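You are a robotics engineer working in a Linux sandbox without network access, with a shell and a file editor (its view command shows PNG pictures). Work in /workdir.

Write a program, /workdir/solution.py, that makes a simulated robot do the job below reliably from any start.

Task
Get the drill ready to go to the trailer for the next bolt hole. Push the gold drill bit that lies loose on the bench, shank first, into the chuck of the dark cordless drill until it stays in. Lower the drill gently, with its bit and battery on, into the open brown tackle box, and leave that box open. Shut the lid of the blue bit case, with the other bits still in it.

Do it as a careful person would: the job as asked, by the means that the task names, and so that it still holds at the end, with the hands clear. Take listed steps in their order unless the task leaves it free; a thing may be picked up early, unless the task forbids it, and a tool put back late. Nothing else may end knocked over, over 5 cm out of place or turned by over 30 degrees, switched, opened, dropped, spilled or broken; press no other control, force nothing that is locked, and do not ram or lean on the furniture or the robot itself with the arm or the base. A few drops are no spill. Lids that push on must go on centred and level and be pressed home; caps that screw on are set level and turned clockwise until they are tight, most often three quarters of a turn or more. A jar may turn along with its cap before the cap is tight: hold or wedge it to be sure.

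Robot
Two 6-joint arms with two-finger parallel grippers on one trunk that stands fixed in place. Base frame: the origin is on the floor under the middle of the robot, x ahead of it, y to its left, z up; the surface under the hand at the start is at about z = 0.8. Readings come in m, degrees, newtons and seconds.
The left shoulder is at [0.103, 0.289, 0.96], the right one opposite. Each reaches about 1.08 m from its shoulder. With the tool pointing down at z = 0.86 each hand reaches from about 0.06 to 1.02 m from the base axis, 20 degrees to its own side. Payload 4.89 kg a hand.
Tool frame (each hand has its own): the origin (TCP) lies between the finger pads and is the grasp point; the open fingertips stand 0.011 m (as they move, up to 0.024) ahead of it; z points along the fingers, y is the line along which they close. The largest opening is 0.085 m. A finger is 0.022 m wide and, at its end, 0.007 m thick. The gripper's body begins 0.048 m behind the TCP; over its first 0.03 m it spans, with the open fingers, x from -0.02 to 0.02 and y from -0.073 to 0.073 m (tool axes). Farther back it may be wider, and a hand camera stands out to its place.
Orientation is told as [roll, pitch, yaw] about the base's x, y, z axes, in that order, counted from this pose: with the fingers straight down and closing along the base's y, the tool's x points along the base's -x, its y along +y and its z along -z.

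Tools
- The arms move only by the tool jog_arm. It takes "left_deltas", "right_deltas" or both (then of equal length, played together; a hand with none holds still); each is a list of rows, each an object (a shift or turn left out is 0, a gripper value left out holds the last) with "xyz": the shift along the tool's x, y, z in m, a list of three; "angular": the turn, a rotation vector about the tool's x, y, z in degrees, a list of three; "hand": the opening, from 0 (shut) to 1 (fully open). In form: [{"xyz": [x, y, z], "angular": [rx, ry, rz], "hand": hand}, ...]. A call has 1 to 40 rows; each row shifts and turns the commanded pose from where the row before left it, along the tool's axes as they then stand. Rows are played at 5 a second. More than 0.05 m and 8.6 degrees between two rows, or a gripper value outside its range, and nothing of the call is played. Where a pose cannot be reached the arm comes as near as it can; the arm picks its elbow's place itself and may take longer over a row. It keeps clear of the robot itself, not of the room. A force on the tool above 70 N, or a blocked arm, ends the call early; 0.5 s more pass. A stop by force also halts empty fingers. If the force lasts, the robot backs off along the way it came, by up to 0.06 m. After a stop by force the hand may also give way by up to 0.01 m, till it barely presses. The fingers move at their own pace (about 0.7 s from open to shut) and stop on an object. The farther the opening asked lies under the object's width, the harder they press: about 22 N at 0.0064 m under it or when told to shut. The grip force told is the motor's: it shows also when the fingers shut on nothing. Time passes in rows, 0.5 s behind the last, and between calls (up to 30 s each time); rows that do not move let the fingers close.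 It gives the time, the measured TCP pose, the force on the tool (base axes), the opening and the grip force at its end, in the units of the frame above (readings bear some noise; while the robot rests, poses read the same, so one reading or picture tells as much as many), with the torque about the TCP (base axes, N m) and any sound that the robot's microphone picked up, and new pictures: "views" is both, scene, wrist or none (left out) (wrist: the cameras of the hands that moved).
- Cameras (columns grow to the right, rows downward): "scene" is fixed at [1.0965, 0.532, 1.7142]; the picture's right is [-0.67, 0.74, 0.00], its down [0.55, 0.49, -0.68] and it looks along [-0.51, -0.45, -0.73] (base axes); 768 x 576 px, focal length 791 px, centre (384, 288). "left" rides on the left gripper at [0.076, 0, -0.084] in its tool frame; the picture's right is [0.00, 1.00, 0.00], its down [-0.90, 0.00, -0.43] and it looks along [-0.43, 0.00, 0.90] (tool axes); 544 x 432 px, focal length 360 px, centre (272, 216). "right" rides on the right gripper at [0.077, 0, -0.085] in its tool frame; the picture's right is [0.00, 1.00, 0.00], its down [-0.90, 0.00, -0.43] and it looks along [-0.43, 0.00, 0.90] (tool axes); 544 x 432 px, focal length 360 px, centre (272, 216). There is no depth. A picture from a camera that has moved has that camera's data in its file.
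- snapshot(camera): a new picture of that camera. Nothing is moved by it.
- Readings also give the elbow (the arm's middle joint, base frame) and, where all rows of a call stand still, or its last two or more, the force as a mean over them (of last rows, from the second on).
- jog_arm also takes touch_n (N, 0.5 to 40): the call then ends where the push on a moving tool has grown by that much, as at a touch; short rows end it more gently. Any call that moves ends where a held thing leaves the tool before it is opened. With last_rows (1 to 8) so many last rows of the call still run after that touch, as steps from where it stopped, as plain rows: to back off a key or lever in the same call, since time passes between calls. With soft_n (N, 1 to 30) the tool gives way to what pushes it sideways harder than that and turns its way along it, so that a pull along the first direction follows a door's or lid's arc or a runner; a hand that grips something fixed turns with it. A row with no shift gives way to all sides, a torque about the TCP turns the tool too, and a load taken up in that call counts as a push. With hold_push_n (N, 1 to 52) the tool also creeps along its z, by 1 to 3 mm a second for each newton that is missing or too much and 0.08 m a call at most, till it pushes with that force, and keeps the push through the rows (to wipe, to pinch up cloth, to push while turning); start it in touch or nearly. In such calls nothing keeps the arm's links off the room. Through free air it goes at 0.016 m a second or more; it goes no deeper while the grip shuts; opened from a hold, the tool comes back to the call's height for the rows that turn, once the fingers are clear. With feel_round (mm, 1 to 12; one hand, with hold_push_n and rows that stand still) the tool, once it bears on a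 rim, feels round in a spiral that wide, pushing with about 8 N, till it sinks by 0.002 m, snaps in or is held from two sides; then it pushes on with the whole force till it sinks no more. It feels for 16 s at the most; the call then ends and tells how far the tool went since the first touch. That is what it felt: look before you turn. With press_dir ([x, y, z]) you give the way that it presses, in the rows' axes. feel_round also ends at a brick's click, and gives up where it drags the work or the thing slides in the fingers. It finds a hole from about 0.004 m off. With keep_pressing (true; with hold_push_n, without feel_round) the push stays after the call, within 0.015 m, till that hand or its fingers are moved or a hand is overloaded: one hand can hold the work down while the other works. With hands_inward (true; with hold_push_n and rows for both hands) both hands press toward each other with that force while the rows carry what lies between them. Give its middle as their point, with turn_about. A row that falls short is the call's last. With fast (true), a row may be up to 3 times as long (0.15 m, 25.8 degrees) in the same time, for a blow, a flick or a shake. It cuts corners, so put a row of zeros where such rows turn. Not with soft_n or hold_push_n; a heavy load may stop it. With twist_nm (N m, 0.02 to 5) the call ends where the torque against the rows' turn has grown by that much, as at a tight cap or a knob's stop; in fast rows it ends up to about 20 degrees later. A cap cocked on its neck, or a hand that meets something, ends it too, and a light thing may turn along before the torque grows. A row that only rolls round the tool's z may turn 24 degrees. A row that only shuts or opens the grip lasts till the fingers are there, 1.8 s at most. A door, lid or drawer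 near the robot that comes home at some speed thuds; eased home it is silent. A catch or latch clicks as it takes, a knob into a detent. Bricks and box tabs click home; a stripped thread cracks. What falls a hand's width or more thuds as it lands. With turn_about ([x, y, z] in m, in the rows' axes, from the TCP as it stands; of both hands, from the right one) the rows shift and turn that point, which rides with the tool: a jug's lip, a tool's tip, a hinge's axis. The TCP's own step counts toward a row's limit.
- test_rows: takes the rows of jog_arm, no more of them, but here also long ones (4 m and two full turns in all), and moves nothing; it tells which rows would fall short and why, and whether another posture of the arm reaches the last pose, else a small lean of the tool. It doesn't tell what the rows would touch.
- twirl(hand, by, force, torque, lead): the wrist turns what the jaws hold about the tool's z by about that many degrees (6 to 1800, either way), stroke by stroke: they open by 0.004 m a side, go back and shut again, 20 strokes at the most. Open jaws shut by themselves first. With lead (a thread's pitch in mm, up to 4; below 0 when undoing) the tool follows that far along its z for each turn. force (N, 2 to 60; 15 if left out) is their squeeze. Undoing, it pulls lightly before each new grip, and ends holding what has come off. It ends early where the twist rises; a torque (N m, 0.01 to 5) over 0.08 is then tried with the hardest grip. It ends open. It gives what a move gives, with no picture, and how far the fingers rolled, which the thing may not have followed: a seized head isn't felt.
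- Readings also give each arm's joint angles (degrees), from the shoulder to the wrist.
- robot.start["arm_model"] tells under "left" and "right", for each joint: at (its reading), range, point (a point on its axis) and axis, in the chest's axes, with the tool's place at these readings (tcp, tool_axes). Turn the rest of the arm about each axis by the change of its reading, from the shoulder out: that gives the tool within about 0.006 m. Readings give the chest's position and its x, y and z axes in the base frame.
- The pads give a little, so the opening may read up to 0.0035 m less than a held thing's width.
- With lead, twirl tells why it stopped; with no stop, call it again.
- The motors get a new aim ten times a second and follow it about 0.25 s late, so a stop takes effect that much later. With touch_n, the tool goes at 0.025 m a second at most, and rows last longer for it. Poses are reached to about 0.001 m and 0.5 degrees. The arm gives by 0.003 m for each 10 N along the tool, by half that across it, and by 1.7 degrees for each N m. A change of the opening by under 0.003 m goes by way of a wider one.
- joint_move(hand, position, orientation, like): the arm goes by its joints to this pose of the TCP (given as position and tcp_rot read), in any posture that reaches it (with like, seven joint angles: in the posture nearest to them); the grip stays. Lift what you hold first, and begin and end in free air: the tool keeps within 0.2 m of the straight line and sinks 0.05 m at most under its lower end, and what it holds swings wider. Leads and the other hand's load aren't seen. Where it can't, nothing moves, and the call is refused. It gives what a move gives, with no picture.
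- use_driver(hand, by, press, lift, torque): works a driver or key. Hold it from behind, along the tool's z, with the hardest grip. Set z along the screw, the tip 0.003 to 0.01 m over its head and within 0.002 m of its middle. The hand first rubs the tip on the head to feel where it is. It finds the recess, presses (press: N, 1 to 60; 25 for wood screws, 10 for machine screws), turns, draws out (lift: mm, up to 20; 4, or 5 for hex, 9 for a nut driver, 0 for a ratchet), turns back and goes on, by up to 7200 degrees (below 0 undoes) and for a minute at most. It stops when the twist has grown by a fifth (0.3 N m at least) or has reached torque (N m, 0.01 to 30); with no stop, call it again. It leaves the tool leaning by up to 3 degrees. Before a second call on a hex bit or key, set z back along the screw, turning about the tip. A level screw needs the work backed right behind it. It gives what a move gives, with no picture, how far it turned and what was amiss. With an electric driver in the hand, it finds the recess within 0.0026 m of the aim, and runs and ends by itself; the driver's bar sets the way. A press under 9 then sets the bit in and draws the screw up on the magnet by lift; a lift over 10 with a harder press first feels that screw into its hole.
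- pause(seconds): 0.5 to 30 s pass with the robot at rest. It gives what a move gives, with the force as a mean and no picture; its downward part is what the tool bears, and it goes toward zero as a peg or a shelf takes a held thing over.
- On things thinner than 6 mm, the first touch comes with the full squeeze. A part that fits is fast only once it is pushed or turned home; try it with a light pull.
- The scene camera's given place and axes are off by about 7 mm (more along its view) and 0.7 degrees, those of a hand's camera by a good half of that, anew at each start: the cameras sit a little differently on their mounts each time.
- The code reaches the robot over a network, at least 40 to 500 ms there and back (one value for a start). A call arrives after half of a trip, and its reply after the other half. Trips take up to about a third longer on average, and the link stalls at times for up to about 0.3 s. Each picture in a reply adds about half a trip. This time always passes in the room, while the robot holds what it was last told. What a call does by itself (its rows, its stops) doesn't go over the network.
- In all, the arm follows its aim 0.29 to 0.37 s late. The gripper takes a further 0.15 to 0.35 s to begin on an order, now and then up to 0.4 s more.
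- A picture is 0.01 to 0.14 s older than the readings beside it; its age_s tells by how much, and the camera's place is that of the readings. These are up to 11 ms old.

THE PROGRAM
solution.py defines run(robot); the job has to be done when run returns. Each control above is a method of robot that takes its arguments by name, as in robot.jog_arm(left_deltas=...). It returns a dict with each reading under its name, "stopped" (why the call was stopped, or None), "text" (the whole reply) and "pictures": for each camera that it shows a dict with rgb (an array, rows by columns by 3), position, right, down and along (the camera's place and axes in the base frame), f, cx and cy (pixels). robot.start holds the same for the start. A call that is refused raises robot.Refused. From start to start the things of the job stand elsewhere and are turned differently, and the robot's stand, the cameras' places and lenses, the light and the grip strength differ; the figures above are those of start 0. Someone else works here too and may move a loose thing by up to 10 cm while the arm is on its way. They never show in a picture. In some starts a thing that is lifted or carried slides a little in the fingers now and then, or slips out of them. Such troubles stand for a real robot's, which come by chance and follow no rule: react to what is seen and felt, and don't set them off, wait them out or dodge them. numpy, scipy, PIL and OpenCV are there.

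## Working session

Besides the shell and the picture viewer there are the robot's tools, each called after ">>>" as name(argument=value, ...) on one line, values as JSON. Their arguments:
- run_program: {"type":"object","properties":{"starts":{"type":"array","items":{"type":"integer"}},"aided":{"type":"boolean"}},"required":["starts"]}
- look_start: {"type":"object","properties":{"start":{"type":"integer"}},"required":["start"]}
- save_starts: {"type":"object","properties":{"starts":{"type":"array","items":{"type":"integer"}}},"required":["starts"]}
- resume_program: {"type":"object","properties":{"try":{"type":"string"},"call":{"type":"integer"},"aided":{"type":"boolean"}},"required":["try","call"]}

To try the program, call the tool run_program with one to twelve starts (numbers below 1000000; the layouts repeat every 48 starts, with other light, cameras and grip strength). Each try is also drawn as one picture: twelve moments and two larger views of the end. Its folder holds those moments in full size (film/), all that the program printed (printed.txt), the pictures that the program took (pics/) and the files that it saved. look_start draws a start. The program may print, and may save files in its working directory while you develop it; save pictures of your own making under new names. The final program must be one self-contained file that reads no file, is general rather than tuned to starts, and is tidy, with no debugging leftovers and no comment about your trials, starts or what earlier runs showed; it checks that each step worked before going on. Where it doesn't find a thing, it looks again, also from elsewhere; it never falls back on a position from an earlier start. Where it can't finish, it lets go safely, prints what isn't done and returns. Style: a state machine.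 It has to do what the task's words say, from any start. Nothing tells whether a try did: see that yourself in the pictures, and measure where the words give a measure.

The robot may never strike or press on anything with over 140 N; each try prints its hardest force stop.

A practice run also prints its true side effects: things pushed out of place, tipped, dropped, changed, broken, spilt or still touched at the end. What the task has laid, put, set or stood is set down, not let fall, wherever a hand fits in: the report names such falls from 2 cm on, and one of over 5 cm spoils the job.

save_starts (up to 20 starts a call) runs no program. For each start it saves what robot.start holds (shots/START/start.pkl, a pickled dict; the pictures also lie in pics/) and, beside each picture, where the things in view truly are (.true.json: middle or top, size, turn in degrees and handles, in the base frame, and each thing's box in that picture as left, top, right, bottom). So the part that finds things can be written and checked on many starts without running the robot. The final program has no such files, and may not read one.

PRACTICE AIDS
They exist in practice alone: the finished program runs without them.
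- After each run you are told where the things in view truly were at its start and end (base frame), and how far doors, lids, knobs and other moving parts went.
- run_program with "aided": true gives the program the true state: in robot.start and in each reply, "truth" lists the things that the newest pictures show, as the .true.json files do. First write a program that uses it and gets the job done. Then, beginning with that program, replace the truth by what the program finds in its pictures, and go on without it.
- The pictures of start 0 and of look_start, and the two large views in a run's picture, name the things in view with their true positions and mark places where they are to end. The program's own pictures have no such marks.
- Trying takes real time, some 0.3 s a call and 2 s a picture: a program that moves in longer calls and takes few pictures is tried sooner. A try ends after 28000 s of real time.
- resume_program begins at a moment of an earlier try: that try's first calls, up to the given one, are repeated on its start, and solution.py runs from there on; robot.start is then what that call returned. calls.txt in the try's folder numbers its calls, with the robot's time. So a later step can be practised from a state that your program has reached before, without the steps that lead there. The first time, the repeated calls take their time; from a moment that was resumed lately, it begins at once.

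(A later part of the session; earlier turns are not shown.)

```bash
cd /workdir; ls -la . src tools tmp | head -100; wc -l src/*.py; cat src/a_geometry.py src/b_arm.py
```

```text
.:
total 96
drwxr-xr-x  9 agent agent  4096 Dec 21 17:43 .
drwxr-xr-x 22 root  root   4096 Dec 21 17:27 ..
drwxr-xr-x  2 agent agent  4096 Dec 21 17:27 pics
drwxr-xr-x 27 agent agent  4096 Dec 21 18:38 runs
drwxr-xr-x 50 agent agent  4096 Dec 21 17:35 shots
-rw-r--r--  1 agent agent 58518 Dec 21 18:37 solution.py
drwxr-xr-x  2 agent agent  4096 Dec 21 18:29 src
drwxr-xr-x  3 agent agent  4096 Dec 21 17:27 start0
drwxr-xr-x  2 agent agent  4096 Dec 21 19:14 tmp
drwxr-xr-x  2 agent agent  4096 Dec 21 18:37 tools

src:
total 88
drwxr-xr-x 2 agent agent  4096 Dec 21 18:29 .
drwxr-xr-x 9 agent agent  4096 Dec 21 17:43 ..
-rw-r--r-- 1 agent agent  4256 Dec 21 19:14 a_geometry.py
-rw-r--r-- 1 agent agent  4719 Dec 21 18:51 b_arm.py
-rw-r--r-- 1 agent agent  6313 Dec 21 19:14 c_things.py
-rw-r--r-- 1 agent agent  7755 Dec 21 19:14 d_plan.py
-rw-r--r-- 1 agent agent  2397 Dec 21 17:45 e_driver.py
-rw-r--r-- 1 agent agent 11975 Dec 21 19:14 f_views.py
-rw-r--r-- 1 agent agent 12708 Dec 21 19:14 g_find.py
-rw-r--r-- 1 agent agent 14581 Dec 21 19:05 h_tasks.py

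tmp:
total 107128
drwxr-xr-x 2 agent agent     4096 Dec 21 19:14 .
drwxr-xr-x 9 agent agent     4096 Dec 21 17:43 ..
-rw-r--r-- 1 agent agent   322117 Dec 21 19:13 a.png
-rw-r--r-- 1 agent agent  1407723 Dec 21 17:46 b.png
-rw-r--r-- 1 agent agent     1016 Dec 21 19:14 b1.py
-rw-r--r-- 1 agent agent      486 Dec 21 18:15 c1.py
-rw-r--r-- 1 agent agent      673 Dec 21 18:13 c2.py
-rw-r--r-- 1 agent agent     2813 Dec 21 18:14 c3.py
-rw-r--r-- 1 agent agent     1697 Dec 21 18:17 c4.py
-rw-r--r-- 1 agent agent      612 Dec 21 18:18 c5.py
-rw-r--r-- 1 agent agent      337 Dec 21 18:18 c6.py
-rw-r--r-- 1 agent agent      270 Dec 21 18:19 c7.py
-rw-r--r-- 1 agent agent     1256 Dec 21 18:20 c8.py
-rw-r--r-- 1 agent agent     2047 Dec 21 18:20 c9.py
-rw-r--r-- 1 agent agent     1862 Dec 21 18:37 e1.py
-rw-r--r-- 1 agent agent      606 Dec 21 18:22 f1.py
-rw-r--r-- 1 agent agent      586 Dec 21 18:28 f2.py
-rw-r--r-- 1 agent agent 90253178 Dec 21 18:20 lab.pkl
-rw-r--r-- 1 agent agent   128944 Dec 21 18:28 layouts.pkl
-rw-r--r-- 1 agent agent  1925395 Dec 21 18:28 m.png
-rw-r--r-- 1 agent agent  3123431 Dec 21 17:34 m0.png
-rw-r--r-- 1 agent agent  3326586 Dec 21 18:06 m1.png
-rw-r--r-- 1 agent agent  3049889 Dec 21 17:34 m12.png
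-rw-r--r-- 1 agent agent  3047171 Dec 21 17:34 m24.png
-rw-r--r-- 1 agent agent  2977719 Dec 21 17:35 m36.png
-rw-r--r-- 1 agent agent     1028 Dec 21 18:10 o1.py
-rw-r--r-- 1 agent agent      873 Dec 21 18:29 p1.py
-rw-r--r-- 1 agent agent      500 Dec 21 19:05 p10.py
-rw-r--r-- 1 agent agent     2034 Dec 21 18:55 p11.py
-rw-r--r-- 1 agent agent      455 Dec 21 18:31 p2.py
-rw-r--r-- 1 agent agent      613 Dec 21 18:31 p3.py
-rw-r--r-- 1 agent agent     1115 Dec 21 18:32 p4.py
-rw-r--r-- 1 agent agent     1080 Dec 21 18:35 p5.py
-rw-r--r-- 1 agent agent     1825 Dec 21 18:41 p6.py
-rw-r--r-- 1 agent agent     1254 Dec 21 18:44 p7.py
-rw-r--r-- 1 agent agent      787 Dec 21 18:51 p8.py
-rw-r--r-- 1 agent agent      679 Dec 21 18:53 p9.py
-rw-r--r-- 1 agent agent     1133 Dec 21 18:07 s1.py
-rw-r--r-- 1 agent agent      376 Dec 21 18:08 s2.py

tools:
total 76
drwxr-xr-x 2 agent agent 4096 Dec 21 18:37 .
drwxr-xr-x 9 agent agent 4096 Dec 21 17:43 ..
-rw-r--r-- 1 agent agent 2809 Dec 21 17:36 base_explore.py
-rw-r--r-- 1 agent agent  324 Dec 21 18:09 data.py
-rw-r--r-- 1 agent agent 1876 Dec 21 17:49 dev0.py
-rw-r--r-- 1 agent agent 3155 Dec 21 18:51 dev1.py
-rw-r--r-- 1 agent agent 1099 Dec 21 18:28 layouts.py
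-rwxr-xr-x 1 agent agent  188 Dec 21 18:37 mk.sh
-rw-r--r-- 1 agent agent  843 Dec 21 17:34 montage.py
-rw-r--r-- 1 agent agent  707 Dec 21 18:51 off.py
-rw-r--r-- 1 agent agent 1866 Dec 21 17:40 pic.py
-rw-r--r-- 1 agent agent  969 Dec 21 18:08 survey.py
-rw-r--r-- 1 agent agent  824 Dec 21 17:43 t1.py
-rw-r--r-- 1 agent agent 1593 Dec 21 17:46 t2.py
-rw-r--r-- 1 agent agent  767 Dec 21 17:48 t3.py
-rw-r--r-- 1 agent agent  514 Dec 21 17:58 t4.py
-rw-r--r-- 1 agent agent  312 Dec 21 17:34 truth.py
-rw-r--r-- 1 agent agent 4666 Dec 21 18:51 vt.py
  118 src/a_geometry.py
   85 src/b_arm.py
  110 src/c_things.py
  143 src/d_plan.py
   54 src/e_driver.py
  228 src/f_views.py
  239 src/g_find.py
  281 src/h_tasks.py
 1258 total
import functools
import itertools
from dataclasses import dataclass, replace

import cv2
import numpy as np
from scipy.ndimage import map_coordinates
from scipy.optimize import least_squares
from scipy.spatial import ConvexHull
from scipy.spatial.transform import Rotation

# ======================================================================================
# Geometry: poses are 4 x 4 matrices, lengths are in metres and angles in degrees.
# ======================================================================================

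EX, EY, EZ = np.eye(3)
HANDS = ("left", "right")


def unit(v):
    v = np.asarray(v, float)
    return v / np.maximum(np.linalg.norm(v, axis=-1, keepdims=True), 1e-12)


def pose(position=(0, 0, 0), rotation=np.eye(3)):
    position, rotation = np.asarray(position, float), np.asarray(rotation, float)
    out = np.zeros(np.broadcast_shapes(position.shape[:-1], rotation.shape[:-2]) + (4, 4))
    out[..., :3, :3], out[..., :3, 3], out[..., 3, 3] = rotation, position, 1
    return out


def turn(axis, degrees, about=(0, 0, 0)):
    """The pose that turns space about an axis through a point."""
    vector = unit(axis) * np.radians(np.asarray(degrees, float))[..., None]
    rotation = Rotation.from_rotvec(vector.reshape(-1, 3)).as_matrix()
    rotation = rotation.reshape(vector.shape + (3,))
    return pose(about - rotation @ np.asarray(about, float), rotation)


def aimed(position, z, x):
    """The pose at a position whose z is given and whose x comes nearest to the given x."""
    z = unit(z)
    x = unit(x - z * np.sum(x * z, axis=-1, keepdims=True))
    return pose(position, np.stack(np.broadcast_arrays(x, np.cross(z, x), z), axis=-1))


def placed(place):
    """The pose of an (x, y, yaw) on the floor plan."""
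    place = np.asarray(place, float)
    return pose(place * (1, 1, 0), turn(EZ, place[..., 2])[..., :3, :3])


def nudge(values):
    """The pose of a shift followed by a rotation vector."""
    return pose(values[:3], Rotation.from_rotvec(values[3:], degrees=True).as_matrix())


def inverse(poses):
    back = np.swapaxes(poses[..., :3, :3], -1, -2)
    return pose(-(back @ poses[..., :3, 3:])[..., 0], back)


def apply(poses, points):
    points = np.asarray(points, float)
    if points.ndim == 1:
        return poses[..., :3, :3] @ points + poses[..., :3, 3]
    return points @ np.swapaxes(poses[..., :3, :3], -1, -2) + poses[..., None, :3, 3]


def turn_between(a, b):
    """The rotation vector that leads from pose a to pose b, in the axes of a."""
    return Rotation.from_matrix(a[:3, :3].T @ b[:3, :3]).as_rotvec(degrees=True)


def gap(a, b):
    """The distance and the angle between two poses."""
    return np.linalg.norm(a[:3, 3] - b[:3, 3]), np.linalg.norm(turn_between(a, b))


def line(a, b, step=0.01, angle=3.0):
    """Even steps from pose a (left out) to pose b."""
    distance, degrees = gap(a, b)
    count = max(1, int(np.ceil(max(distance / step, degrees / angle) - 1e-6)))
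    share = np.arange(1, count + 1)[:, None] / count
    turns = Rotation.from_rotvec(share * turn_between(a, b), degrees=True).as_matrix()
    return pose(a[:3, 3] + share * (b[:3, 3] - a[:3, 3]), a[:3, :3] @ turns)


def beads(a, b, radius, count):
    """A row of spheres (x, y, z, radius) from a to b."""
    return np.column_stack([np.linspace(a, b, count), np.full(count, radius)])


def carried(spheres, frame):
    return np.column_stack([apply(frame, spheres[:, :3]), spheres[:, 3]])


def block(low, high, frame=np.eye(4), rounding=0.0):
    """A cuboid between two corners in a frame, as (pose of its middle, half sizes, rounding)."""
    low, high = np.asarray(low, float), np.asarray(high, float)
    return frame @ pose((low + high) / 2), np.abs(high - low) / 2, rounding


def rod(a, b, radius):
    """The capsule round the line from a to b, as a rounded cuboid."""
    along = np.subtract(b, a)
    return block(np.full(3, -radius), radius + np.linalg.norm(along) * EZ,
                 aimed(a, along, np.array([0.31, 0.53, 0.79])), radius)


def moved(blocks, frame):
    return [(frame @ middle, half, rounding) for middle, half, rounding in blocks]


def grown(blocks, by):
    return [(middle, half + by, rounding + by) for middle, half, rounding in blocks]


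# ======================================================================================
# The arms: kinematics, and the spheres that stand for their links and hands.
# ======================================================================================

SHOULDER = {"left": np.array([0.06, 0.42, 0.96]), "right": np.array([0.06, -0.42, 0.96])}
INWARD = {"left": -1.0, "right": 1.0}
UPPER_ARM, FOREARM, WRIST_ASIDE, WRIST_AHEAD, WRIST_TO_TCP = 0.425, 0.392, 0.134, 0.1, 0.2421
JOINT_LOW = np.array([-160, -88, 10, -60, 14, -172.0])
JOINT_HIGH = np.array([160, 108, 156, 220, 166, 172.0])
TOOL_DOWN = np.diag([-1.0, 1.0, -1.0])
FULL_OPENING = 0.085
PAD_HALF_WIDTH = 0.011
CAMERA_MOUNT = aimed((0.0769, 0, -0.08465), (-0.4297, 0, 0.9030), EY)
ARM_MARGIN, HAND_MARGIN = 0.008, 0.003
LINKS = ((0, 1, 0.056, 8), (1, 2, 0.062, 4), (3, 4, 0.041, 14), (5, 6, 0.043, 6),
         (7, 8, 0.043, 4), (9, 10, 0.042, 5))
LINK_RADII = np.concatenate([np.full(count, radius) for _, _, radius, count in LINKS])


def fingertip(opening):
    """How far the fingertips stand ahead of the TCP at an opening."""
    return 0.0244 - 0.0134 * (opening / FULL_OPENING) ** 2.6


def forward(hand, joints):
    """The tool's poses and the middles of the link spheres for rows of joint angles."""
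    heading, lift, elbow, pitch, swing, roll = np.radians(joints).T[..., None]
    out = np.cos(heading) * EX + np.sin(heading) * EY
    left = np.cross(EZ, out)
    inward = INWARD[hand] * left
    upper = SHOULDER[hand] + UPPER_ARM * (np.sin(lift) * out + np.cos(lift) * EZ)
    fore = upper + FOREARM * (np.sin(lift + elbow) * out + np.cos(lift + elbow) * EZ)
    dip = lift + elbow - pitch
    ahead = np.cos(dip) * out - np.sin(dip) * EZ
    bend = fore + WRIST_ASIDE * inward
    wrist = bend + WRIST_AHEAD * ahead
    z = np.sin(swing) * np.cross(left, ahead) + np.cos(swing) * left
    x = -np.cos(roll) * ahead - np.sin(roll) * np.cross(ahead, z)
    ends = (SHOULDER[hand] + 0.138 * inward, upper + 0.138 * inward, upper, upper + 0.007 * inward,
            fore + 0.007 * inward, fore - 0.015 * inward, bend, bend - 0.015 * ahead, wrist,
            wrist - 0.02 * z, wrist + 0.085 * z)
    links = [np.linspace(ends[a], ends[b], count, axis=1) for a, b, _, count in LINKS]
    return aimed(wrist + WRIST_TO_TCP * z, z, x), np.concatenate(links, axis=1)


def joints_for(hand, tools):
    """Joint angles for rows of tool poses; NaN where a pose is out of reach."""
    x, z = tools[:, :3, 0], tools[:, :3, 2]
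    wrist = tools[:, :3, 3] - WRIST_TO_TCP * z - SHOULDER[hand]
    with np.errstate(invalid="ignore"):
        reach = np.sqrt(wrist[:, 0] ** 2 + wrist[:, 1] ** 2 - WRIST_ASIDE ** 2)
        heading = np.arctan2(wrist[:, 1], wrist[:, 0]) - np.arctan2(INWARD[hand] * WRIST_ASIDE, reach)
        out = np.cos(heading)[:, None] * EX + np.sin(heading)[:, None] * EY
        dip = np.arctan2(-np.sum(z * out, 1), -z[:, 2])
        swing = np.arccos(np.sum(z * np.cross(EZ, out), 1))
        far, high = reach - WRIST_AHEAD * np.cos(dip), wrist[:, 2] + WRIST_AHEAD * np.sin(dip)
        elbow = np.arccos((far ** 2 + high ** 2 - UPPER_ARM ** 2 - FOREARM ** 2)
                          / (2 * UPPER_ARM * FOREARM))
    lift = np.arctan2(far, high) - np.arctan2(FOREARM * np.sin(elbow), UPPER_ARM + FOREARM * np.cos(elbow))
    ahead = np.cos(dip)[:, None] * out - np.sin(dip)[:, None] * EZ
    roll = np.arctan2(-np.sum(x * np.cross(ahead, z), 1), -np.sum(x * ahead, 1))
    return np.degrees(np.column_stack([heading, lift, elbow, lift + elbow - dip, swing, roll]))


def hand_spheres(opening):
    """The gripper and its camera as spheres in the tool frame, margins included."""
    tip, half = fingertip(opening), opening / 2
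    body = [beads((0, 0, -0.160), (0, 0, -0.128), 0.040, 2),
            beads((0, -0.020, -0.068), (0, 0.020, -0.068), 0.020, 3),
            beads((0, -0.028, -0.094), (0, 0.028, -0.094), 0.020, 3),
            beads((0.026, 0, -0.112), (0.054, 0, -0.116), 0.013, 2),
            [(0.084, 0, -0.098, 0.021)]]
    fingers = []
    for side in (-1, 1):
        body.append(beads((-0.043, side * 0.009, -0.091), (-0.043, side * 0.009, -0.109), 0.013, 2))
        body.append(beads((0, side * (half + 0.020), tip - 0.053),
                          (0, side * (0.050 + 0.2 * half), -0.061 - 0.5 * half), 0.017, 3))
        for x in (-0.007, 0, 0.007):
            fingers.append([(x, side * (half + 0.004), tip - 0.004, 0.004)])
        for x in (-0.0055, 0.0055):
            fingers.append(beads((x, side * (half + 0.0065), tip - 0.012),
                                 (x, side * (half + 0.008), tip - 0.036), 0.0065, 3))
    return np.vstack([np.vstack(body) + (0, 0, 0, HAND_MARGIN), *fingers])
```

```bash
cd /workdir; cat src/c_things.py src/d_plan.py src/e_driver.py
```

```text
# ======================================================================================
# The things of the job: their sizes and shapes, each in its own frame. Blocks stand for them
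# in planning; hulls (the corners of convex parts) stand for them in pictures.
# ======================================================================================

BENCH_Z = 0.8


def slab(low, high, rounding=0.0, frame=np.eye(4)):
    """The hull of a cuboid whose edges along z are rounded."""
    angles = np.radians(np.add.outer([0, 90, 180, 270], [0, 45, 90] if rounding else [45])).ravel()
    around = np.column_stack([np.cos(angles), np.sin(angles)])
    quarter = np.repeat([(1, 1), (0, 1), (0, 0), (1, 0)], len(around) // 4, axis=0)
    rim = np.where(quarter, np.subtract(high[:2], rounding), np.add(low[:2], rounding)) + rounding * around
    return apply(frame, [(x, y, z) for z in (low[2], high[2]) for x, y in rim])


def spindle(*stations, y=0.0):
    """The hull of a round body along z, from its (z, radius) stations."""
    return np.array([(radius * np.cos(a), y + radius * np.sin(a), z)
                     for z, radius in stations for a in np.arange(12) * np.pi / 6])


def prism(half_width, *outline):
    """The hull of an outline in (y, z), drawn out to both sides along x."""
    return np.array([(x, y, z) for x in (-half_width, half_width) for y, z in outline])


# The bench's frame lies at the inner foot of its backboard's free end; x runs along that board.
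BENCH_TOP = slab((0.0, -0.80, BENCH_Z), (1.3, 0.0, BENCH_Z))
BOARD_HULLS = [slab((0, 0, BENCH_Z), (1.3, 0.025, BENCH_Z + 0.15))]
BENCH_BLOCKS = [block((-0.3, -1.2, 0.6), (2, 0.3, BENCH_Z)),
                block((-0.005, -0.005, 0.6), (2, 0.03, BENCH_Z + 0.155)),
                block((0.70, -0.40, BENCH_Z), (0.88, -0.26, BENCH_Z + 0.28))]

# The box's frame lies under its middle; x points to its hinge.
BOX_X, BOX_Y, BOX_WALL, BOX_FLOOR, BOX_RIM = 0.130, 0.150, 0.004, BENCH_Z + 0.004, BENCH_Z + 0.19
BOX_LID = pose((0.127, 0, BOX_RIM + 0.015)) @ turn(EY, 98)
BOX_HULLS = [slab((-0.129, -0.149, BENCH_Z), (0.129, 0.149, BOX_RIM), 0.018),
             slab((-0.260, -0.147, -0.012), (0.0, 0.147, -0.002), 0.008, BOX_LID)]
BOX_BLOCKS = [block((-BOX_X, -BOX_Y, BENCH_Z), (BOX_WALL - BOX_X, BOX_Y, BOX_RIM)),
              block((BOX_X - BOX_WALL, -BOX_Y, BENCH_Z), (BOX_X + 0.005, BOX_Y, BOX_RIM + 0.015)),
              block((-BOX_X, -BOX_Y, BENCH_Z), (BOX_X, BOX_WALL - BOX_Y, BOX_RIM)),
              block((-BOX_X, BOX_Y - BOX_WALL, BENCH_Z), (BOX_X, BOX_Y, BOX_RIM)),
              block((-0.282, -BOX_Y, -0.016), (0.004, BOX_Y, 0.004), BOX_LID),
              block((-0.145, -0.072, 0.0), (-0.112, 0.072, 0.048), BOX_LID)]

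# The case's frame lies under the middle of its hinge; x points to its front.
CASE_HINGE, CASE_DEPTH, CASE_HALF = np.array([0, 0, BENCH_Z + 0.02]), 0.143, 0.085


def case_lid(angle):
    return pose(CASE_HINGE) @ turn(EY, -angle)


def case_hulls(angle):
    return [slab((0.003, -CASE_HALF, BENCH_Z), (CASE_DEPTH, CASE_HALF, BENCH_Z + 0.02), 0.014),
            slab((0.003, -CASE_HALF, 0.0), (CASE_DEPTH, CASE_HALF, 0.005), 0.010, case_lid(angle))]


def case_blocks(angle):
    return [block((-0.005, -0.088, BENCH_Z), (0.17, 0.088, BENCH_Z + 0.025)),
            block((0.0, -0.088, -0.004), (0.160, 0.088, 0.010), case_lid(angle))]


# The drill's frame lies in the chuck's mouth: z points out of the chuck, y away from the battery.
DRILL_HULLS = [
    spindle((0.0, 0.012), (-0.010, 0.017)),
    spindle((-0.010, 0.018), (-0.018, 0.020), (-0.053, 0.020)),
    spindle((-0.053, 0.023), (-0.080, 0.026)),
    spindle((-0.080, 0.027), (-0.100, 0.029), (-0.170, 0.028), (-0.181, 0.020), y=0.001),
    slab((-0.017, -0.137, 0.020), (0.017, -0.091, 0.135), 0.016, turn(EX, 90)),
    prism(0.008, (-0.065, -0.090), (-0.065, -0.072), (-0.030, -0.066), (-0.030, -0.090)),
    prism(0.031, (-0.154, -0.124), (-0.154, -0.024), (-0.143, -0.027), (-0.135, -0.065), (-0.135, -0.124)),
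    prism(0.037, (-0.205, -0.116), (-0.205, 0.001), (-0.180, 0.001), (-0.154, -0.027), (-0.154, -0.116))]
DRILL_BLOCKS = [
    block((-0.016, -0.016, -0.030), (0.016, 0.016, 0.0), rounding=0.008),
    block((-0.021, -0.021, -0.075), (0.021, 0.021, -0.008), rounding=0.015),
    block((-0.027, -0.027, -0.100), (0.027, 0.027, -0.052), rounding=0.015),
    block((-0.029, -0.030, -0.182), (0.029, 0.036, -0.080), rounding=0.015),
    block((-0.014, -0.040, -0.090), (0.014, -0.025, -0.058)),
    block((-0.031, -0.037, -0.106), (0.031, -0.027, -0.092)),
    block((-0.008, -0.066, -0.090), (0.008, -0.040, -0.070)),
    block((-0.031, -0.154, -0.125), (0.031, -0.131, -0.055)),
    block((-0.031, -0.154, -0.055), (0.031, -0.138, -0.024)),
    block((-0.037, -0.205, -0.116), (0.037, -0.154, -0.027)),
    block((-0.037, -0.205, -0.030), (0.037, -0.180, 0.001)),
    block((-0.037, -0.037, -0.020), (0.037, 0.0, 0.002), pose((0, -0.155, -0.026)) @ turn(EX, -45))]
DRILL_HANDLE = block((-0.0215, -0.140, -0.137), (0.0215, -0.020, -0.091), rounding=0.010)
DRILL_SPHERES = np.vstack(
    [beads((0, 0, -0.016), (0, 0, -0.060), 0.021, 3), beads((0, 0.002, -0.085), (0, 0.002, -0.157), 0.031, 5),
     beads((0, -0.045, -0.114), (0, -0.130, -0.114), 0.024, 4)]
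    + [beads((x, *a), (x, *b), 0.012, count) for x in (-0.029, 0.029) for a, b, count in
       (((-0.197, -0.108), (-0.197, -0.007), 8), ((-0.182, -0.007), (-0.146, -0.034), 3),
        ((-0.172, -0.108), (-0.144, -0.116), 2))])
# The ways in which the drill can lie: on its back with the chuck up, on either side, or on its battery.
ON_BACK, UPRIGHT = 0, 3
DRILL_RESTS = [pose((0, 0, BENCH_Z + 0.176)) @ turn(EX, 18.9),
               *[pose((0, 0, BENCH_Z + 0.028)) @ turn(EY, side * 90) @ turn(EZ, -side * 3.3) for side in (-1, 1)],
               pose((0, 0, BENCH_Z + 0.205)) @ turn(EX, 90)]

# The bit's frame lies in the end of its shank; z points to its tip.
BIT_LENGTH, BIT_RADIUS, CHUCK_DEPTH = 0.116, 0.0045, 0.022
BIT_HULL = spindle((0, BIT_RADIUS), (BIT_LENGTH - 0.003, BIT_RADIUS), (BIT_LENGTH, 0.001))
BIT_BLOCK = rod((0, 0, 0), BIT_LENGTH * EZ, BIT_RADIUS)
BIT_SPHERES = beads(0.004 * EZ, (BIT_LENGTH - 0.004) * EZ, BIT_RADIUS + 0.002, 10)
BIT_REST = pose((-BIT_LENGTH / 2, 0, BENCH_Z + BIT_RADIUS)) @ turn(EY, 90)
SEATED = pose((0, 0, -CHUCK_DEPTH))


# ======================================================================================
# Planning: clearance among cuboids, and paths through joint space.
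# ======================================================================================

STAND = [block((-0.13, -0.56, 0.70), (0.17, 0.56, 0.80)), block((-0.13, -0.04, 0.8), (-0.05, 0.04, 2.0))]
JOINT_SWEEP = np.array([1.0, 1.0, 0.8, 0.5, 0.4, 0.2])


def arm_blocks(hand, tool):
    """An arm at rest as cuboids, for the other arm to keep clear of."""
    links = forward(hand, joints_for(hand, tool[None]))[1][0]
    ends = np.cumsum([0] + [count for *_, count in LINKS])
    blocks = [rod(links[a], links[b - 1], LINK_RADII[a]) for a, b in zip(ends[:-1], ends[1:])]
    return blocks + [block((-0.045, -0.078, -0.16), (0.045, 0.078, 0.03), tool),
                     block((0.04, -0.03, -0.13), (0.11, 0.03, -0.07), tool)]


def sphere_gaps(middles, radii, blocks):
    """For each row of spheres, the least gap to each cuboid that is anywhere near."""
    low, high = middles.min(axis=(0, 1)), middles.max(axis=(0, 1))
    middles, gaps = middles.astype(np.float32), [np.ones(len(middles))]
    for frame, half, rounding in blocks:
        axes = frame[:3, :3]
        if np.all(np.abs(((low + high) / 2 - frame[:3, 3]) @ axes) < half + (high - low) / 2 @ np.abs(axes) + 0.11):
            over = np.abs((middles - frame[:3, 3].astype(np.float32)) @ axes.astype(np.float32))
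            over -= (half - rounding).astype(np.float32)
            inside = np.minimum(np.maximum(np.maximum(over[..., 0], over[..., 1]), over[..., 2]), 0)
            np.maximum(over, 0, out=over)
            distance = np.sqrt(np.einsum("...i,...i", over, over)) + inside
            gaps.append((distance - radii).min(axis=1) - rounding)
    return np.column_stack(gaps)


class Space:
    """One arm among obstacles. `load` is what it holds, as spheres in the tool frame;
    `touched` are obstacles that the fingers and the load, but nothing else, may meet."""

    def __init__(self, hand, blocks, opening, load=(), touched=()):
        self.hand, self.blocks, self.touched = hand, list(blocks) + STAND, list(touched)
        self.spheres = hand_spheres(opening)
        self.bulky = np.nonzero(self.spheres[:, 2] < -0.03)[0]
        self.outer = np.arange(0, len(self.spheres), 5)
        self.load = np.arange(len(self.spheres), len(self.spheres) + len(load))
        self.spheres = np.vstack([self.spheres, *load])

    def gaps(self, joints):
        """For rows of joint angles: the gaps beyond the margins to the obstacles, to the arm itself
        and to the joints' limits; -1 where out of range."""
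        slack = 0.0015 * np.minimum(joints - JOINT_LOW, JOINT_HIGH - joints)
        valid = np.all(slack >= 0, axis=1)
        if not valid.any():
            return np.full((len(joints), 1), -1.0)
        tools, links = forward(self.hand, joints[valid])
        spots, radii = apply(tools, self.spheres[:, :3]), self.spheres[:, 3]
        own = [(np.linalg.norm(spots[:, part, None] - links[:, None, reach], axis=-1)
                - radii[part, None] - LINK_RADII[reach]).min(axis=(1, 2), initial=1) - margin
               for part, reach, margin in ((self.outer, slice(0, 24, 2), 0.015), (self.load, slice(0, 35, 2), 0.003))]
        gaps = np.column_stack([sphere_gaps(links[:, 3:], LINK_RADII[3:] + ARM_MARGIN, self.blocks + self.touched),
                                sphere_gaps(spots, radii, self.blocks),
                                sphere_gaps(spots[:, self.bulky], radii[self.bulky], self.touched), *own, slack[valid]])
        out = np.full((len(joints), gaps.shape[1]), -1.0)
        out[valid] = gaps
        return out

    def room(self, joints):
        return np.concatenate([self.gaps(joints[k:k + 400]).min(axis=1) for k in range(0, len(joints), 400)] or [[]])

    def room_at(self, tools):
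        """The clearance at tool poses, in an array of any shape."""
        return self.room(joints_for(self.hand, tools.reshape(-1, 4, 4))).reshape(tools.shape[:-2])

    def escape(self, start, way, distance):
        """Tool poses that lead from a pose along a direction, swerving and tilting to keep some
        room, and the least room that they leave; they end early where none is left."""
        aside = np.vstack([np.zeros(3), *[k * aimed(EZ, way, np.array([1, 0.1, 0]))[:3, :2].T for k in (1, -1)]])
        shifts = pose(0.01 * unit(way) + 0.004 * aside)[:, None]
        tilts = np.array([np.eye(4)] + [turn(axis, k) for axis in np.eye(3) for k in (1.8, -1.8)])
        effort = np.add.outer(np.arange(5) > 0, 1.5 * (np.arange(7) > 0)).ravel() * 4e-6
        track, least = [start], float(self.room_at(start))
        while len(track) <= distance / 0.01 and least >= 0:
            options = (shifts @ track[-1] @ tilts).reshape(-1, 4, 4)
            gaps = self.gaps(joints_for(self.hand, options))
            best = np.argmin((np.maximum(0.018 - gaps, 0) ** 2 + np.maximum(0.004 - gaps, 0) * 0.05).sum(axis=1) + effort)
            track.append(options[best])
            least = min(least, gaps[best].min())
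        return np.array(track), least

    def path(self, start, goal, wanted=0.03):
        """Tool poses that lead from one pose to another with as much room as can be had."""
        ends = joints_for(self.hand, np.array([start, goal]))
        ends[0] = np.clip(ends[0], JOINT_LOW, JOINT_HIGH)
        at_ends = self.room(ends)
        if np.isnan(ends).any() or at_ends[1] < 0:
            return None
        for least in (wanted, wanted / 3, 0.0):
            def free(a, b):
                joints = self.between(a, b)
                away = np.abs((joints[:, None] - ends) * JOINT_SWEEP).max(axis=2)
                return self.room(joints) >= np.minimum(least, (at_ends - 0.002 + 0.0012 * away).min(axis=1))
            corners = self.search(ends, free)
            if corners is not None:
                joints = np.vstack([self.between(a, b) for a, b in zip(corners[:-1], corners[1:])])
                return forward(self.hand, joints)[0]
        return None

    @staticmethod
    def between(a, b):
        count = int(np.abs((b - a) * JOINT_SWEEP).max() / 1.0) + 1
        return np.linspace(a, b, count + 1)[1:]

    def search(self, ends, free):
        """Grows a tree from either end until they join, then cuts the corners."""
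        if free(*ends).all():
            return ends
        random = np.random.default_rng(0)
        low = np.maximum(JOINT_LOW, ends.min(axis=0) - (30, 45, 35, 35, 35, 40))
        high = np.minimum(JOINT_HIGH, ends.max(axis=0) + (30, 10, 30, 35, 35, 40))
        trees = [[[ends[0]]], [[ends[1]]]]

        def grow(tree, target):
            branch = min(tree, key=lambda b: np.abs((b[-1] - target) * JOINT_SWEEP).sum())
            clear = free(branch[-1], target)
            reached = len(clear) if clear.all() else int(np.argmin(clear)) - 2
            if reached > 0:
                tree.append(branch + [self.between(branch[-1], target)[reached - 1]])
            return reached > 0, clear.all()

        for attempt in range(300):
            one, other = trees[attempt % 2], trees[1 - attempt % 2]
            if grow(one, random.uniform(low, high))[0] and grow(other, one[-1][-1])[1]:
                corners = trees[0][-1] + trees[1][-1][-2::-1]
                break
        else:
            return None
        for _ in range(40):
            if len(corners) > 2:
                i, j = np.sort(random.choice(len(corners) - 1, 2, replace=False))
                a, b = (corners[k] + random.uniform() * (corners[k + 1] - corners[k]) for k in (i, j))
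                if free(a, b).all():
                    corners = corners[:i + 1] + [a, b] + corners[j + 1:]
        return corners


# ======================================================================================
# The robot's controls, in terms of poses.
# ======================================================================================

class Setback(Exception):
    """A step did not work out; the state machine looks again and decides anew."""


class Driver:
    """Moves the arms along poses and keeps the newest readings."""

    def __init__(self, robot):
        self.robot, self.reading = robot, robot.start

    def tool(self, hand):
        angles = Rotation.from_euler("xyz", self.reading[hand + "_tcp_rot"], degrees=True)
        return pose(self.reading[hand + "_position"], angles.as_matrix() @ TOOL_DOWN)

    def opening(self, hand):
        return self.reading[hand + "_gripper_width"]

    def force(self, hand):
        """The mean force on the tool at rest."""
        self.reading = self.robot.pause(seconds=0.8)
        return np.array(self.reading[hand + "_mean force"])

    def jog(self, hand, rows, **options):
        """Plays rows; gives the reason for a stop, or None."""
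        for first in range(0, len(rows), 40):
            self.reading = self.robot.jog_arm(**{hand + "_deltas": rows[first:first + 40]}, **options)
            if self.reading["stopped"]:
                return self.reading["stopped"]
        return None

    def follow(self, hand, poses, step=0.04, angle=7.5, **options):
        """Leads the tool through poses, easing in and out; gives the reason for a stop, or None."""
        track = [self.tool(hand)]
        for goal in poses:
            track.extend(line(track[-1], goal, step / 8, angle / 8))
        rows_to = np.cumsum([0] + [max(np.divide(gap(a, b), (step, angle))) for a, b in zip(track, track[1:])])
        marks, here = [], 0.0
        while here < rows_to[-1] - 1e-6:
            here += min(1.0, 0.35 + 0.5 * here, 0.25 + 0.4 * (rows_to[-1] - here))
            marks.append(min(np.searchsorted(rows_to, here - 1e-6), len(track) - 1))
        rows = []
        for a, b in zip([0] + marks, marks):
            rows.append({"xyz": apply(inverse(track[a]), track[b][:3, 3]).tolist(),
                         "angular": turn_between(track[a], track[b]).tolist()})
        return self.jog(hand, rows + [{}], **options)

    def grip(self, hand, opening):
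        self.jog(hand, [{"hand": float(np.clip(opening / FULL_OPENING, 0, 1))}, {}])
```

```bash
cd /workdir; cat src/f_views.py
```

```text
# ======================================================================================
# Pictures: their geometry, and what each pixel's colour says about the surface it shows.
# ======================================================================================

SURFACES = ("floor", "bench", "box", "case", "drill", "wood")
# For each surface: log of green, of red over green and of blue over green, then their spreads.
TINTS = np.array([(5.18, 0.032, -0.063, 0.22, 0.018, 0.022),
                  (4.76, 0.076, -0.124, 0.21, 0.026, 0.036),
                  (4.41, 0.128, -0.118, 0.23, 0.020, 0.031),
                  (4.57, -0.170, 0.010, 0.26, 0.070, 0.060),
                  (4.40, 0.001, -0.006, 0.30, 0.023, 0.038),
                  (4.81, 0.157, -0.336, 0.33, 0.013, 0.034)], np.float32)
BLACK_LEVEL = np.array([-11.9, -15.6, -2.0], np.float32)


def tints(rgb, blur):
    logs = np.log(np.maximum(cv2.GaussianBlur(rgb.astype(np.float32), (0, 0), blur) - BLACK_LEVEL, 12))
    return np.stack([logs[..., 1], logs[..., 0] - logs[..., 1], logs[..., 2] - logs[..., 1]], axis=-1)


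def likelihoods(tint):
    """How well a tint suits each surface, along a new first axis."""
    return np.stack([(1 + (tint - row[:3]) ** 2 @ (0.25 / row[3:] ** 2)) ** -3.5 / row[3:].prod() for row in TINTS])


def colour_cast(views):
    """The shift of tint under which the views of one camera suit the surfaces best."""
    seen = np.vstack([view.tint[::12, ::12][view.hidden[::12, ::12] == 0] for view in views])
    best = np.zeros(3, np.float32)
    for step in (0.018, 0.004):
        casts = [best + step * np.float32([0, a, b]) for a, b in itertools.product(range(-4, 5), repeat=2)]
        best = max(casts, key=lambda cast: np.log(likelihoods(seen - cast).sum(axis=0) + 20).sum())
    return best


def grey(rgb, blur):
    return cv2.GaussianBlur(rgb.astype(np.float32).mean(axis=2), (0, 0), blur) + 10


def sample(image, pixels):
    return map_coordinates(image, [pixels[..., 1], pixels[..., 0]], order=1, mode="nearest")


def peak_of(values, steps):
    """For each row of values, the step at the middle of its highest peak."""
    weights = np.maximum(values - 0.6 * values.max(axis=1, keepdims=True), 0) + 1e-9
    weights *= np.abs(steps - steps[values.argmax(axis=1), None]) < 3
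    return weights @ steps / weights.sum(axis=1)


def corners(solid):
    frame, half, _ = solid
    return apply(frame, list(itertools.product(*[(-h, h) for h in half])))


class Camera:
    """How a hand's camera sits on its tool, and its colour cast."""

    def __init__(self):
        self.mount, self.cast = CAMERA_MOUNT, np.zeros(3, np.float32)


class View:
    """A hand camera's picture. `hidden` marks where the robot itself is in the way."""

    def __init__(self, camera, picture, opening, other_arm):
        self.camera, self.rgb = camera, np.asarray(picture["rgb"], np.uint8)
        axes = np.column_stack([picture[key] for key in ("right", "down", "along")])
        self.tool = pose(picture["position"], Rotation.from_matrix(axes).as_matrix()) @ inverse(CAMERA_MOUNT)
        self.focal, self.middle = picture["f"], np.array([picture["cx"], picture["cy"]]) - 0.5
        self.size = np.array(self.rgb.shape[1::-1])
        self.tint = tints(self.rgb, 1.0)
        half, tip = opening / 2, fingertip(opening)
        fingers = [[(x, side * y, z) for x in (-0.013, 0.0125) for y, z in
                    ((half - 0.002, tip), (half + 0.012, tip), (half - 0.002, -0.07), (half + 0.04, -0.05))]
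                   for side in (-1, 1)]
        self.robot_hulls = [apply(self.tool, finger) for finger in fingers] + [corners(b) for b in other_arm + STAND]

    @property
    def frame(self):
        return self.tool @ self.camera.mount

    def hidden(self):
        return self.mask(self.robot_hulls)

    def shares(self):
        """For each surface, how likely each pixel is to show it."""
        likely = likelihoods(self.tint - self.camera.cast)
        likely[0] += 1
        tint = tints(self.rgb, 0.6) - self.camera.cast
        golden = np.clip((0.25 * tint[..., 0] - tint[..., 2] - 1.28) / 0.3, 0, 1)
        return dict(zip(SURFACES, likely / likely.sum(axis=0)), bit=golden)

    def project(self, points):
        """The pixels of points; those behind the camera land far outside the picture."""
        seen = apply(inverse(self.frame), points)
        return self.middle + self.focal * seen[..., :2] / np.maximum(seen[..., 2:], 1e-5)

    def shows(self, pixels, border=2):
        return np.all((pixels >= border) & (pixels <= self.size - 1 - border), axis=-1)

    def rays(self, pixels):
        flat = (np.asarray(pixels, float) - self.middle) / self.focal
        return unit(np.concatenate([flat, np.ones_like(flat[..., :1])], axis=-1) @ self.frame[:3, :3].T)

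    def on_level(self, pixels, z):
        """Where the rays of pixels meet the level plane at a height."""
        rays, origin = self.rays(pixels), self.frame[:3, 3]
        return origin + rays * (z - origin[2]) / np.minimum(rays[..., 2:], -1e-3)

    def mask(self, hulls):
        """The pixels that hulls cover."""
        mask, back = np.zeros(self.rgb.shape[:2], np.uint8), inverse(self.frame)
        for hull in hulls:
            seen = apply(back, hull)
            ahead, behind = seen[seen[:, 2] > 0.02], seen[seen[:, 2] <= 0.02]
            if len(ahead):
                share = (ahead[:, None, 2:] - 0.02) / (ahead[:, None, 2:] - behind[:, 2:])
                seen = np.vstack([ahead, (ahead[:, None] + share * (behind - ahead[:, None])).reshape(-1, 3)])
                pixels = self.middle + self.focal * seen[:, :2] / seen[:, 2:]
                cv2.fillConvexPoly(mask, cv2.convexHull(np.round(pixels * 8).astype(np.int32)), 1, shift=3)
        return mask

    def from_above(self, images, corner, cell, size):
        """Images of this view laid onto the level plane through a corner, and the warp that does so."""
        plan = np.column_stack([(cell, 0, 0, 0), (0, cell, 0, 0), (*corner, 1)])
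        lens = np.column_stack([self.focal * EX, self.focal * EY, (*self.middle, 1), np.zeros(3)])
        warp = lens @ inverse(self.frame) @ plan
        return [cv2.warpPerspective(image, warp, size, flags=cv2.WARP_INVERSE_MAP + cv2.INTER_LINEAR)
                for image in images], warp

    def descent(self):
        """For each pixel, the sine of the angle at which its ray goes down."""
        return -self.rays(np.indices(self.size).T)[..., 2].astype(np.float32)


# ======================================================================================
# Calibration of the hand cameras.
# ======================================================================================

MOUNT_ERROR = np.array([0.003, 0.003, 0.005, 0.35, 0.35, 0.35])
STRIP_X, STRIP_Y, STRIP_Z, STRIP_ASIDE = 0.011, (0.0435, 0.04855), (-0.0262, 0.0075), -0.0007


class Calibration:
    """Finds how the cameras truly sit: from the bright strips on the open fingers, and from the
    pattern of the bench top as seen from several sides."""

    def __init__(self, cameras):
        self.cameras, self.values = list(cameras), np.zeros(12)
        self.strips, self.patterns, self.matches = [], [], []

    def add_fingers(self, view):
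        """Takes in a view with fully open fingers."""
        (inner, outer), (near, far) = STRIP_Y, STRIP_Z
        edges = ([(inner, z, -1, 0) for z in np.linspace(near + 0.003, far - 0.002, 10)]
                 + [(outer, z, 1, 0) for z in np.linspace(near + 0.003, far - 0.009, 8)]
                 + [(y, near, 0, -1) for y in np.linspace(inner + 0.0015, outer - 0.0015, 5)])
        points = apply(view.tool, [(STRIP_X, side * y + STRIP_ASIDE, z) for side in (-1, 1) for y, z, _, _ in edges])
        outward = np.array([(0, side * y, z) for side in (-1, 1) for _, _, y, z in edges]) @ view.tool[:3, :3].T
        along = np.cross(outward, view.tool[:3, 0])
        image = grey(view.rgb, 0.8)
        shifts = np.array(list(itertools.product(np.arange(-0.015, 0.0151, 0.001), repeat=3)))[:, None]
        inside, outside = (sample(image, view.project(points + k * outward + shifts)) for k in (-0.0012, 0.0012))
        contrast = np.minimum(inside / outside, 2.5).mean(axis=1)
        if contrast.max() > 1.4:
            spots = points + shifts[contrast.argmax()]
            pixels = view.project(spots)
            normals = unit(view.project(spots + 1e-4 * along) - pixels)[:, ::-1] * (1, -1)
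            normals *= np.sign(np.sum(normals * (view.project(spots + 1e-4 * outward) - pixels), axis=1))[:, None]
            steps = np.arange(-6.5, 6.6, 0.25)
            profiles = sample(image, pixels[:, None] + steps[:, None] * normals[:, None])
            pixels += peak_of(profiles[:, :-4] - profiles[:, 4:], steps[2:-2])[:, None] * normals
            self.strips.append((view, points, along, pixels))

    def add_bench(self, view, bare):
        """Takes in a view, with a mask of where it shows the bare bench top."""
        (flat, valid), warp = view.from_above([np.log(grey(view.rgb, 0.6)), bare & (view.descent > 0.62)],
                                              (0.15, -0.55, BENCH_Z), 0.0015, (700, 740))
        pattern = cv2.GaussianBlur(flat, (0, 0), 1.3) - cv2.GaussianBlur(flat, (0, 0), 4)
        valid = cv2.erode(valid, np.ones((27, 27), np.uint8), borderValue=0)
        for earlier, other, also, other_warp in self.patterns[:10]:
            cells = self.same_spots(pattern, other, valid & also)
            if len(cells):
                self.matches.append((view, cv2.perspectiveTransform(cells[:, :1], warp)[:, 0],
                                     earlier, cv2.perspectiveTransform(cells[:, 1:], other_warp)[:, 0]))
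        self.patterns.append((view, pattern, valid, warp))

    @staticmethod
    def same_spots(one, other, valid):
        """Pairs of cells that show the same spot in two patterns."""
        spots = cv2.goodFeaturesToTrack(one, 40, 0.02, 14, mask=valid, blockSize=15) if valid.any() else None
        pairs = []
        for x, y in [] if spots is None else spots[:, 0].astype(int):
            likeness = cv2.matchTemplate(cv2.getRectSubPix(other, (45, 45), (int(x), int(y))),
                                         one[y - 12:y + 13, x - 12:x + 13], cv2.TM_CCOEFF_NORMED)
            _, best, _, (u, v) = cv2.minMaxLoc(likeness)
            if best > 0.75 and 0 < u < 20 and 0 < v < 20:
                near = likeness[v - 1:v + 2, u - 1:u + 2].astype(float)
                slope = np.array([near[1, 2] - near[1, 0], near[2, 1] - near[0, 1]]) / 2
                cross = (near[2, 2] + near[0, 0] - near[0, 2] - near[2, 0]) / 4
                bend = -np.array([[near[1, 2] + near[1, 0] - 2 * best, cross],
                                  [cross, near[2, 1] + near[0, 1] - 2 * best]])
                if np.linalg.eigvalsh(bend)[0] > 0.015:
                    pairs.append([(x, y), (x + u - 10, y + v - 10) + np.linalg.solve(bend, slope)])
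        return np.array(pairs, float)

    def misfits(self, values):
        for camera, own in zip(self.cameras, values.reshape(2, 6) * MOUNT_ERROR):
            camera.mount = CAMERA_MOUNT @ nudge(own)
        misfits = [0.7 * values]
        for view, points, along, pixels in self.strips:
            expected = view.project(points)
            way, off = unit(view.project(points + 1e-4 * along) - expected), pixels - expected
            misfits.append((off[:, 0] * way[:, 1] - off[:, 1] * way[:, 0]) / 0.4)
        for one, pixels, other, others in self.matches:
            apart = one.on_level(pixels, BENCH_Z) - other.on_level(others, BENCH_Z)
            misfits.append(apart[:, :2].ravel() / (0.0003 * np.sqrt(4 + len(apart))))
        return np.concatenate(misfits)

    def solve(self):
        self.values = least_squares(self.misfits, self.values, loss="soft_l1", max_nfev=25).x
        self.misfits(self.values)
```

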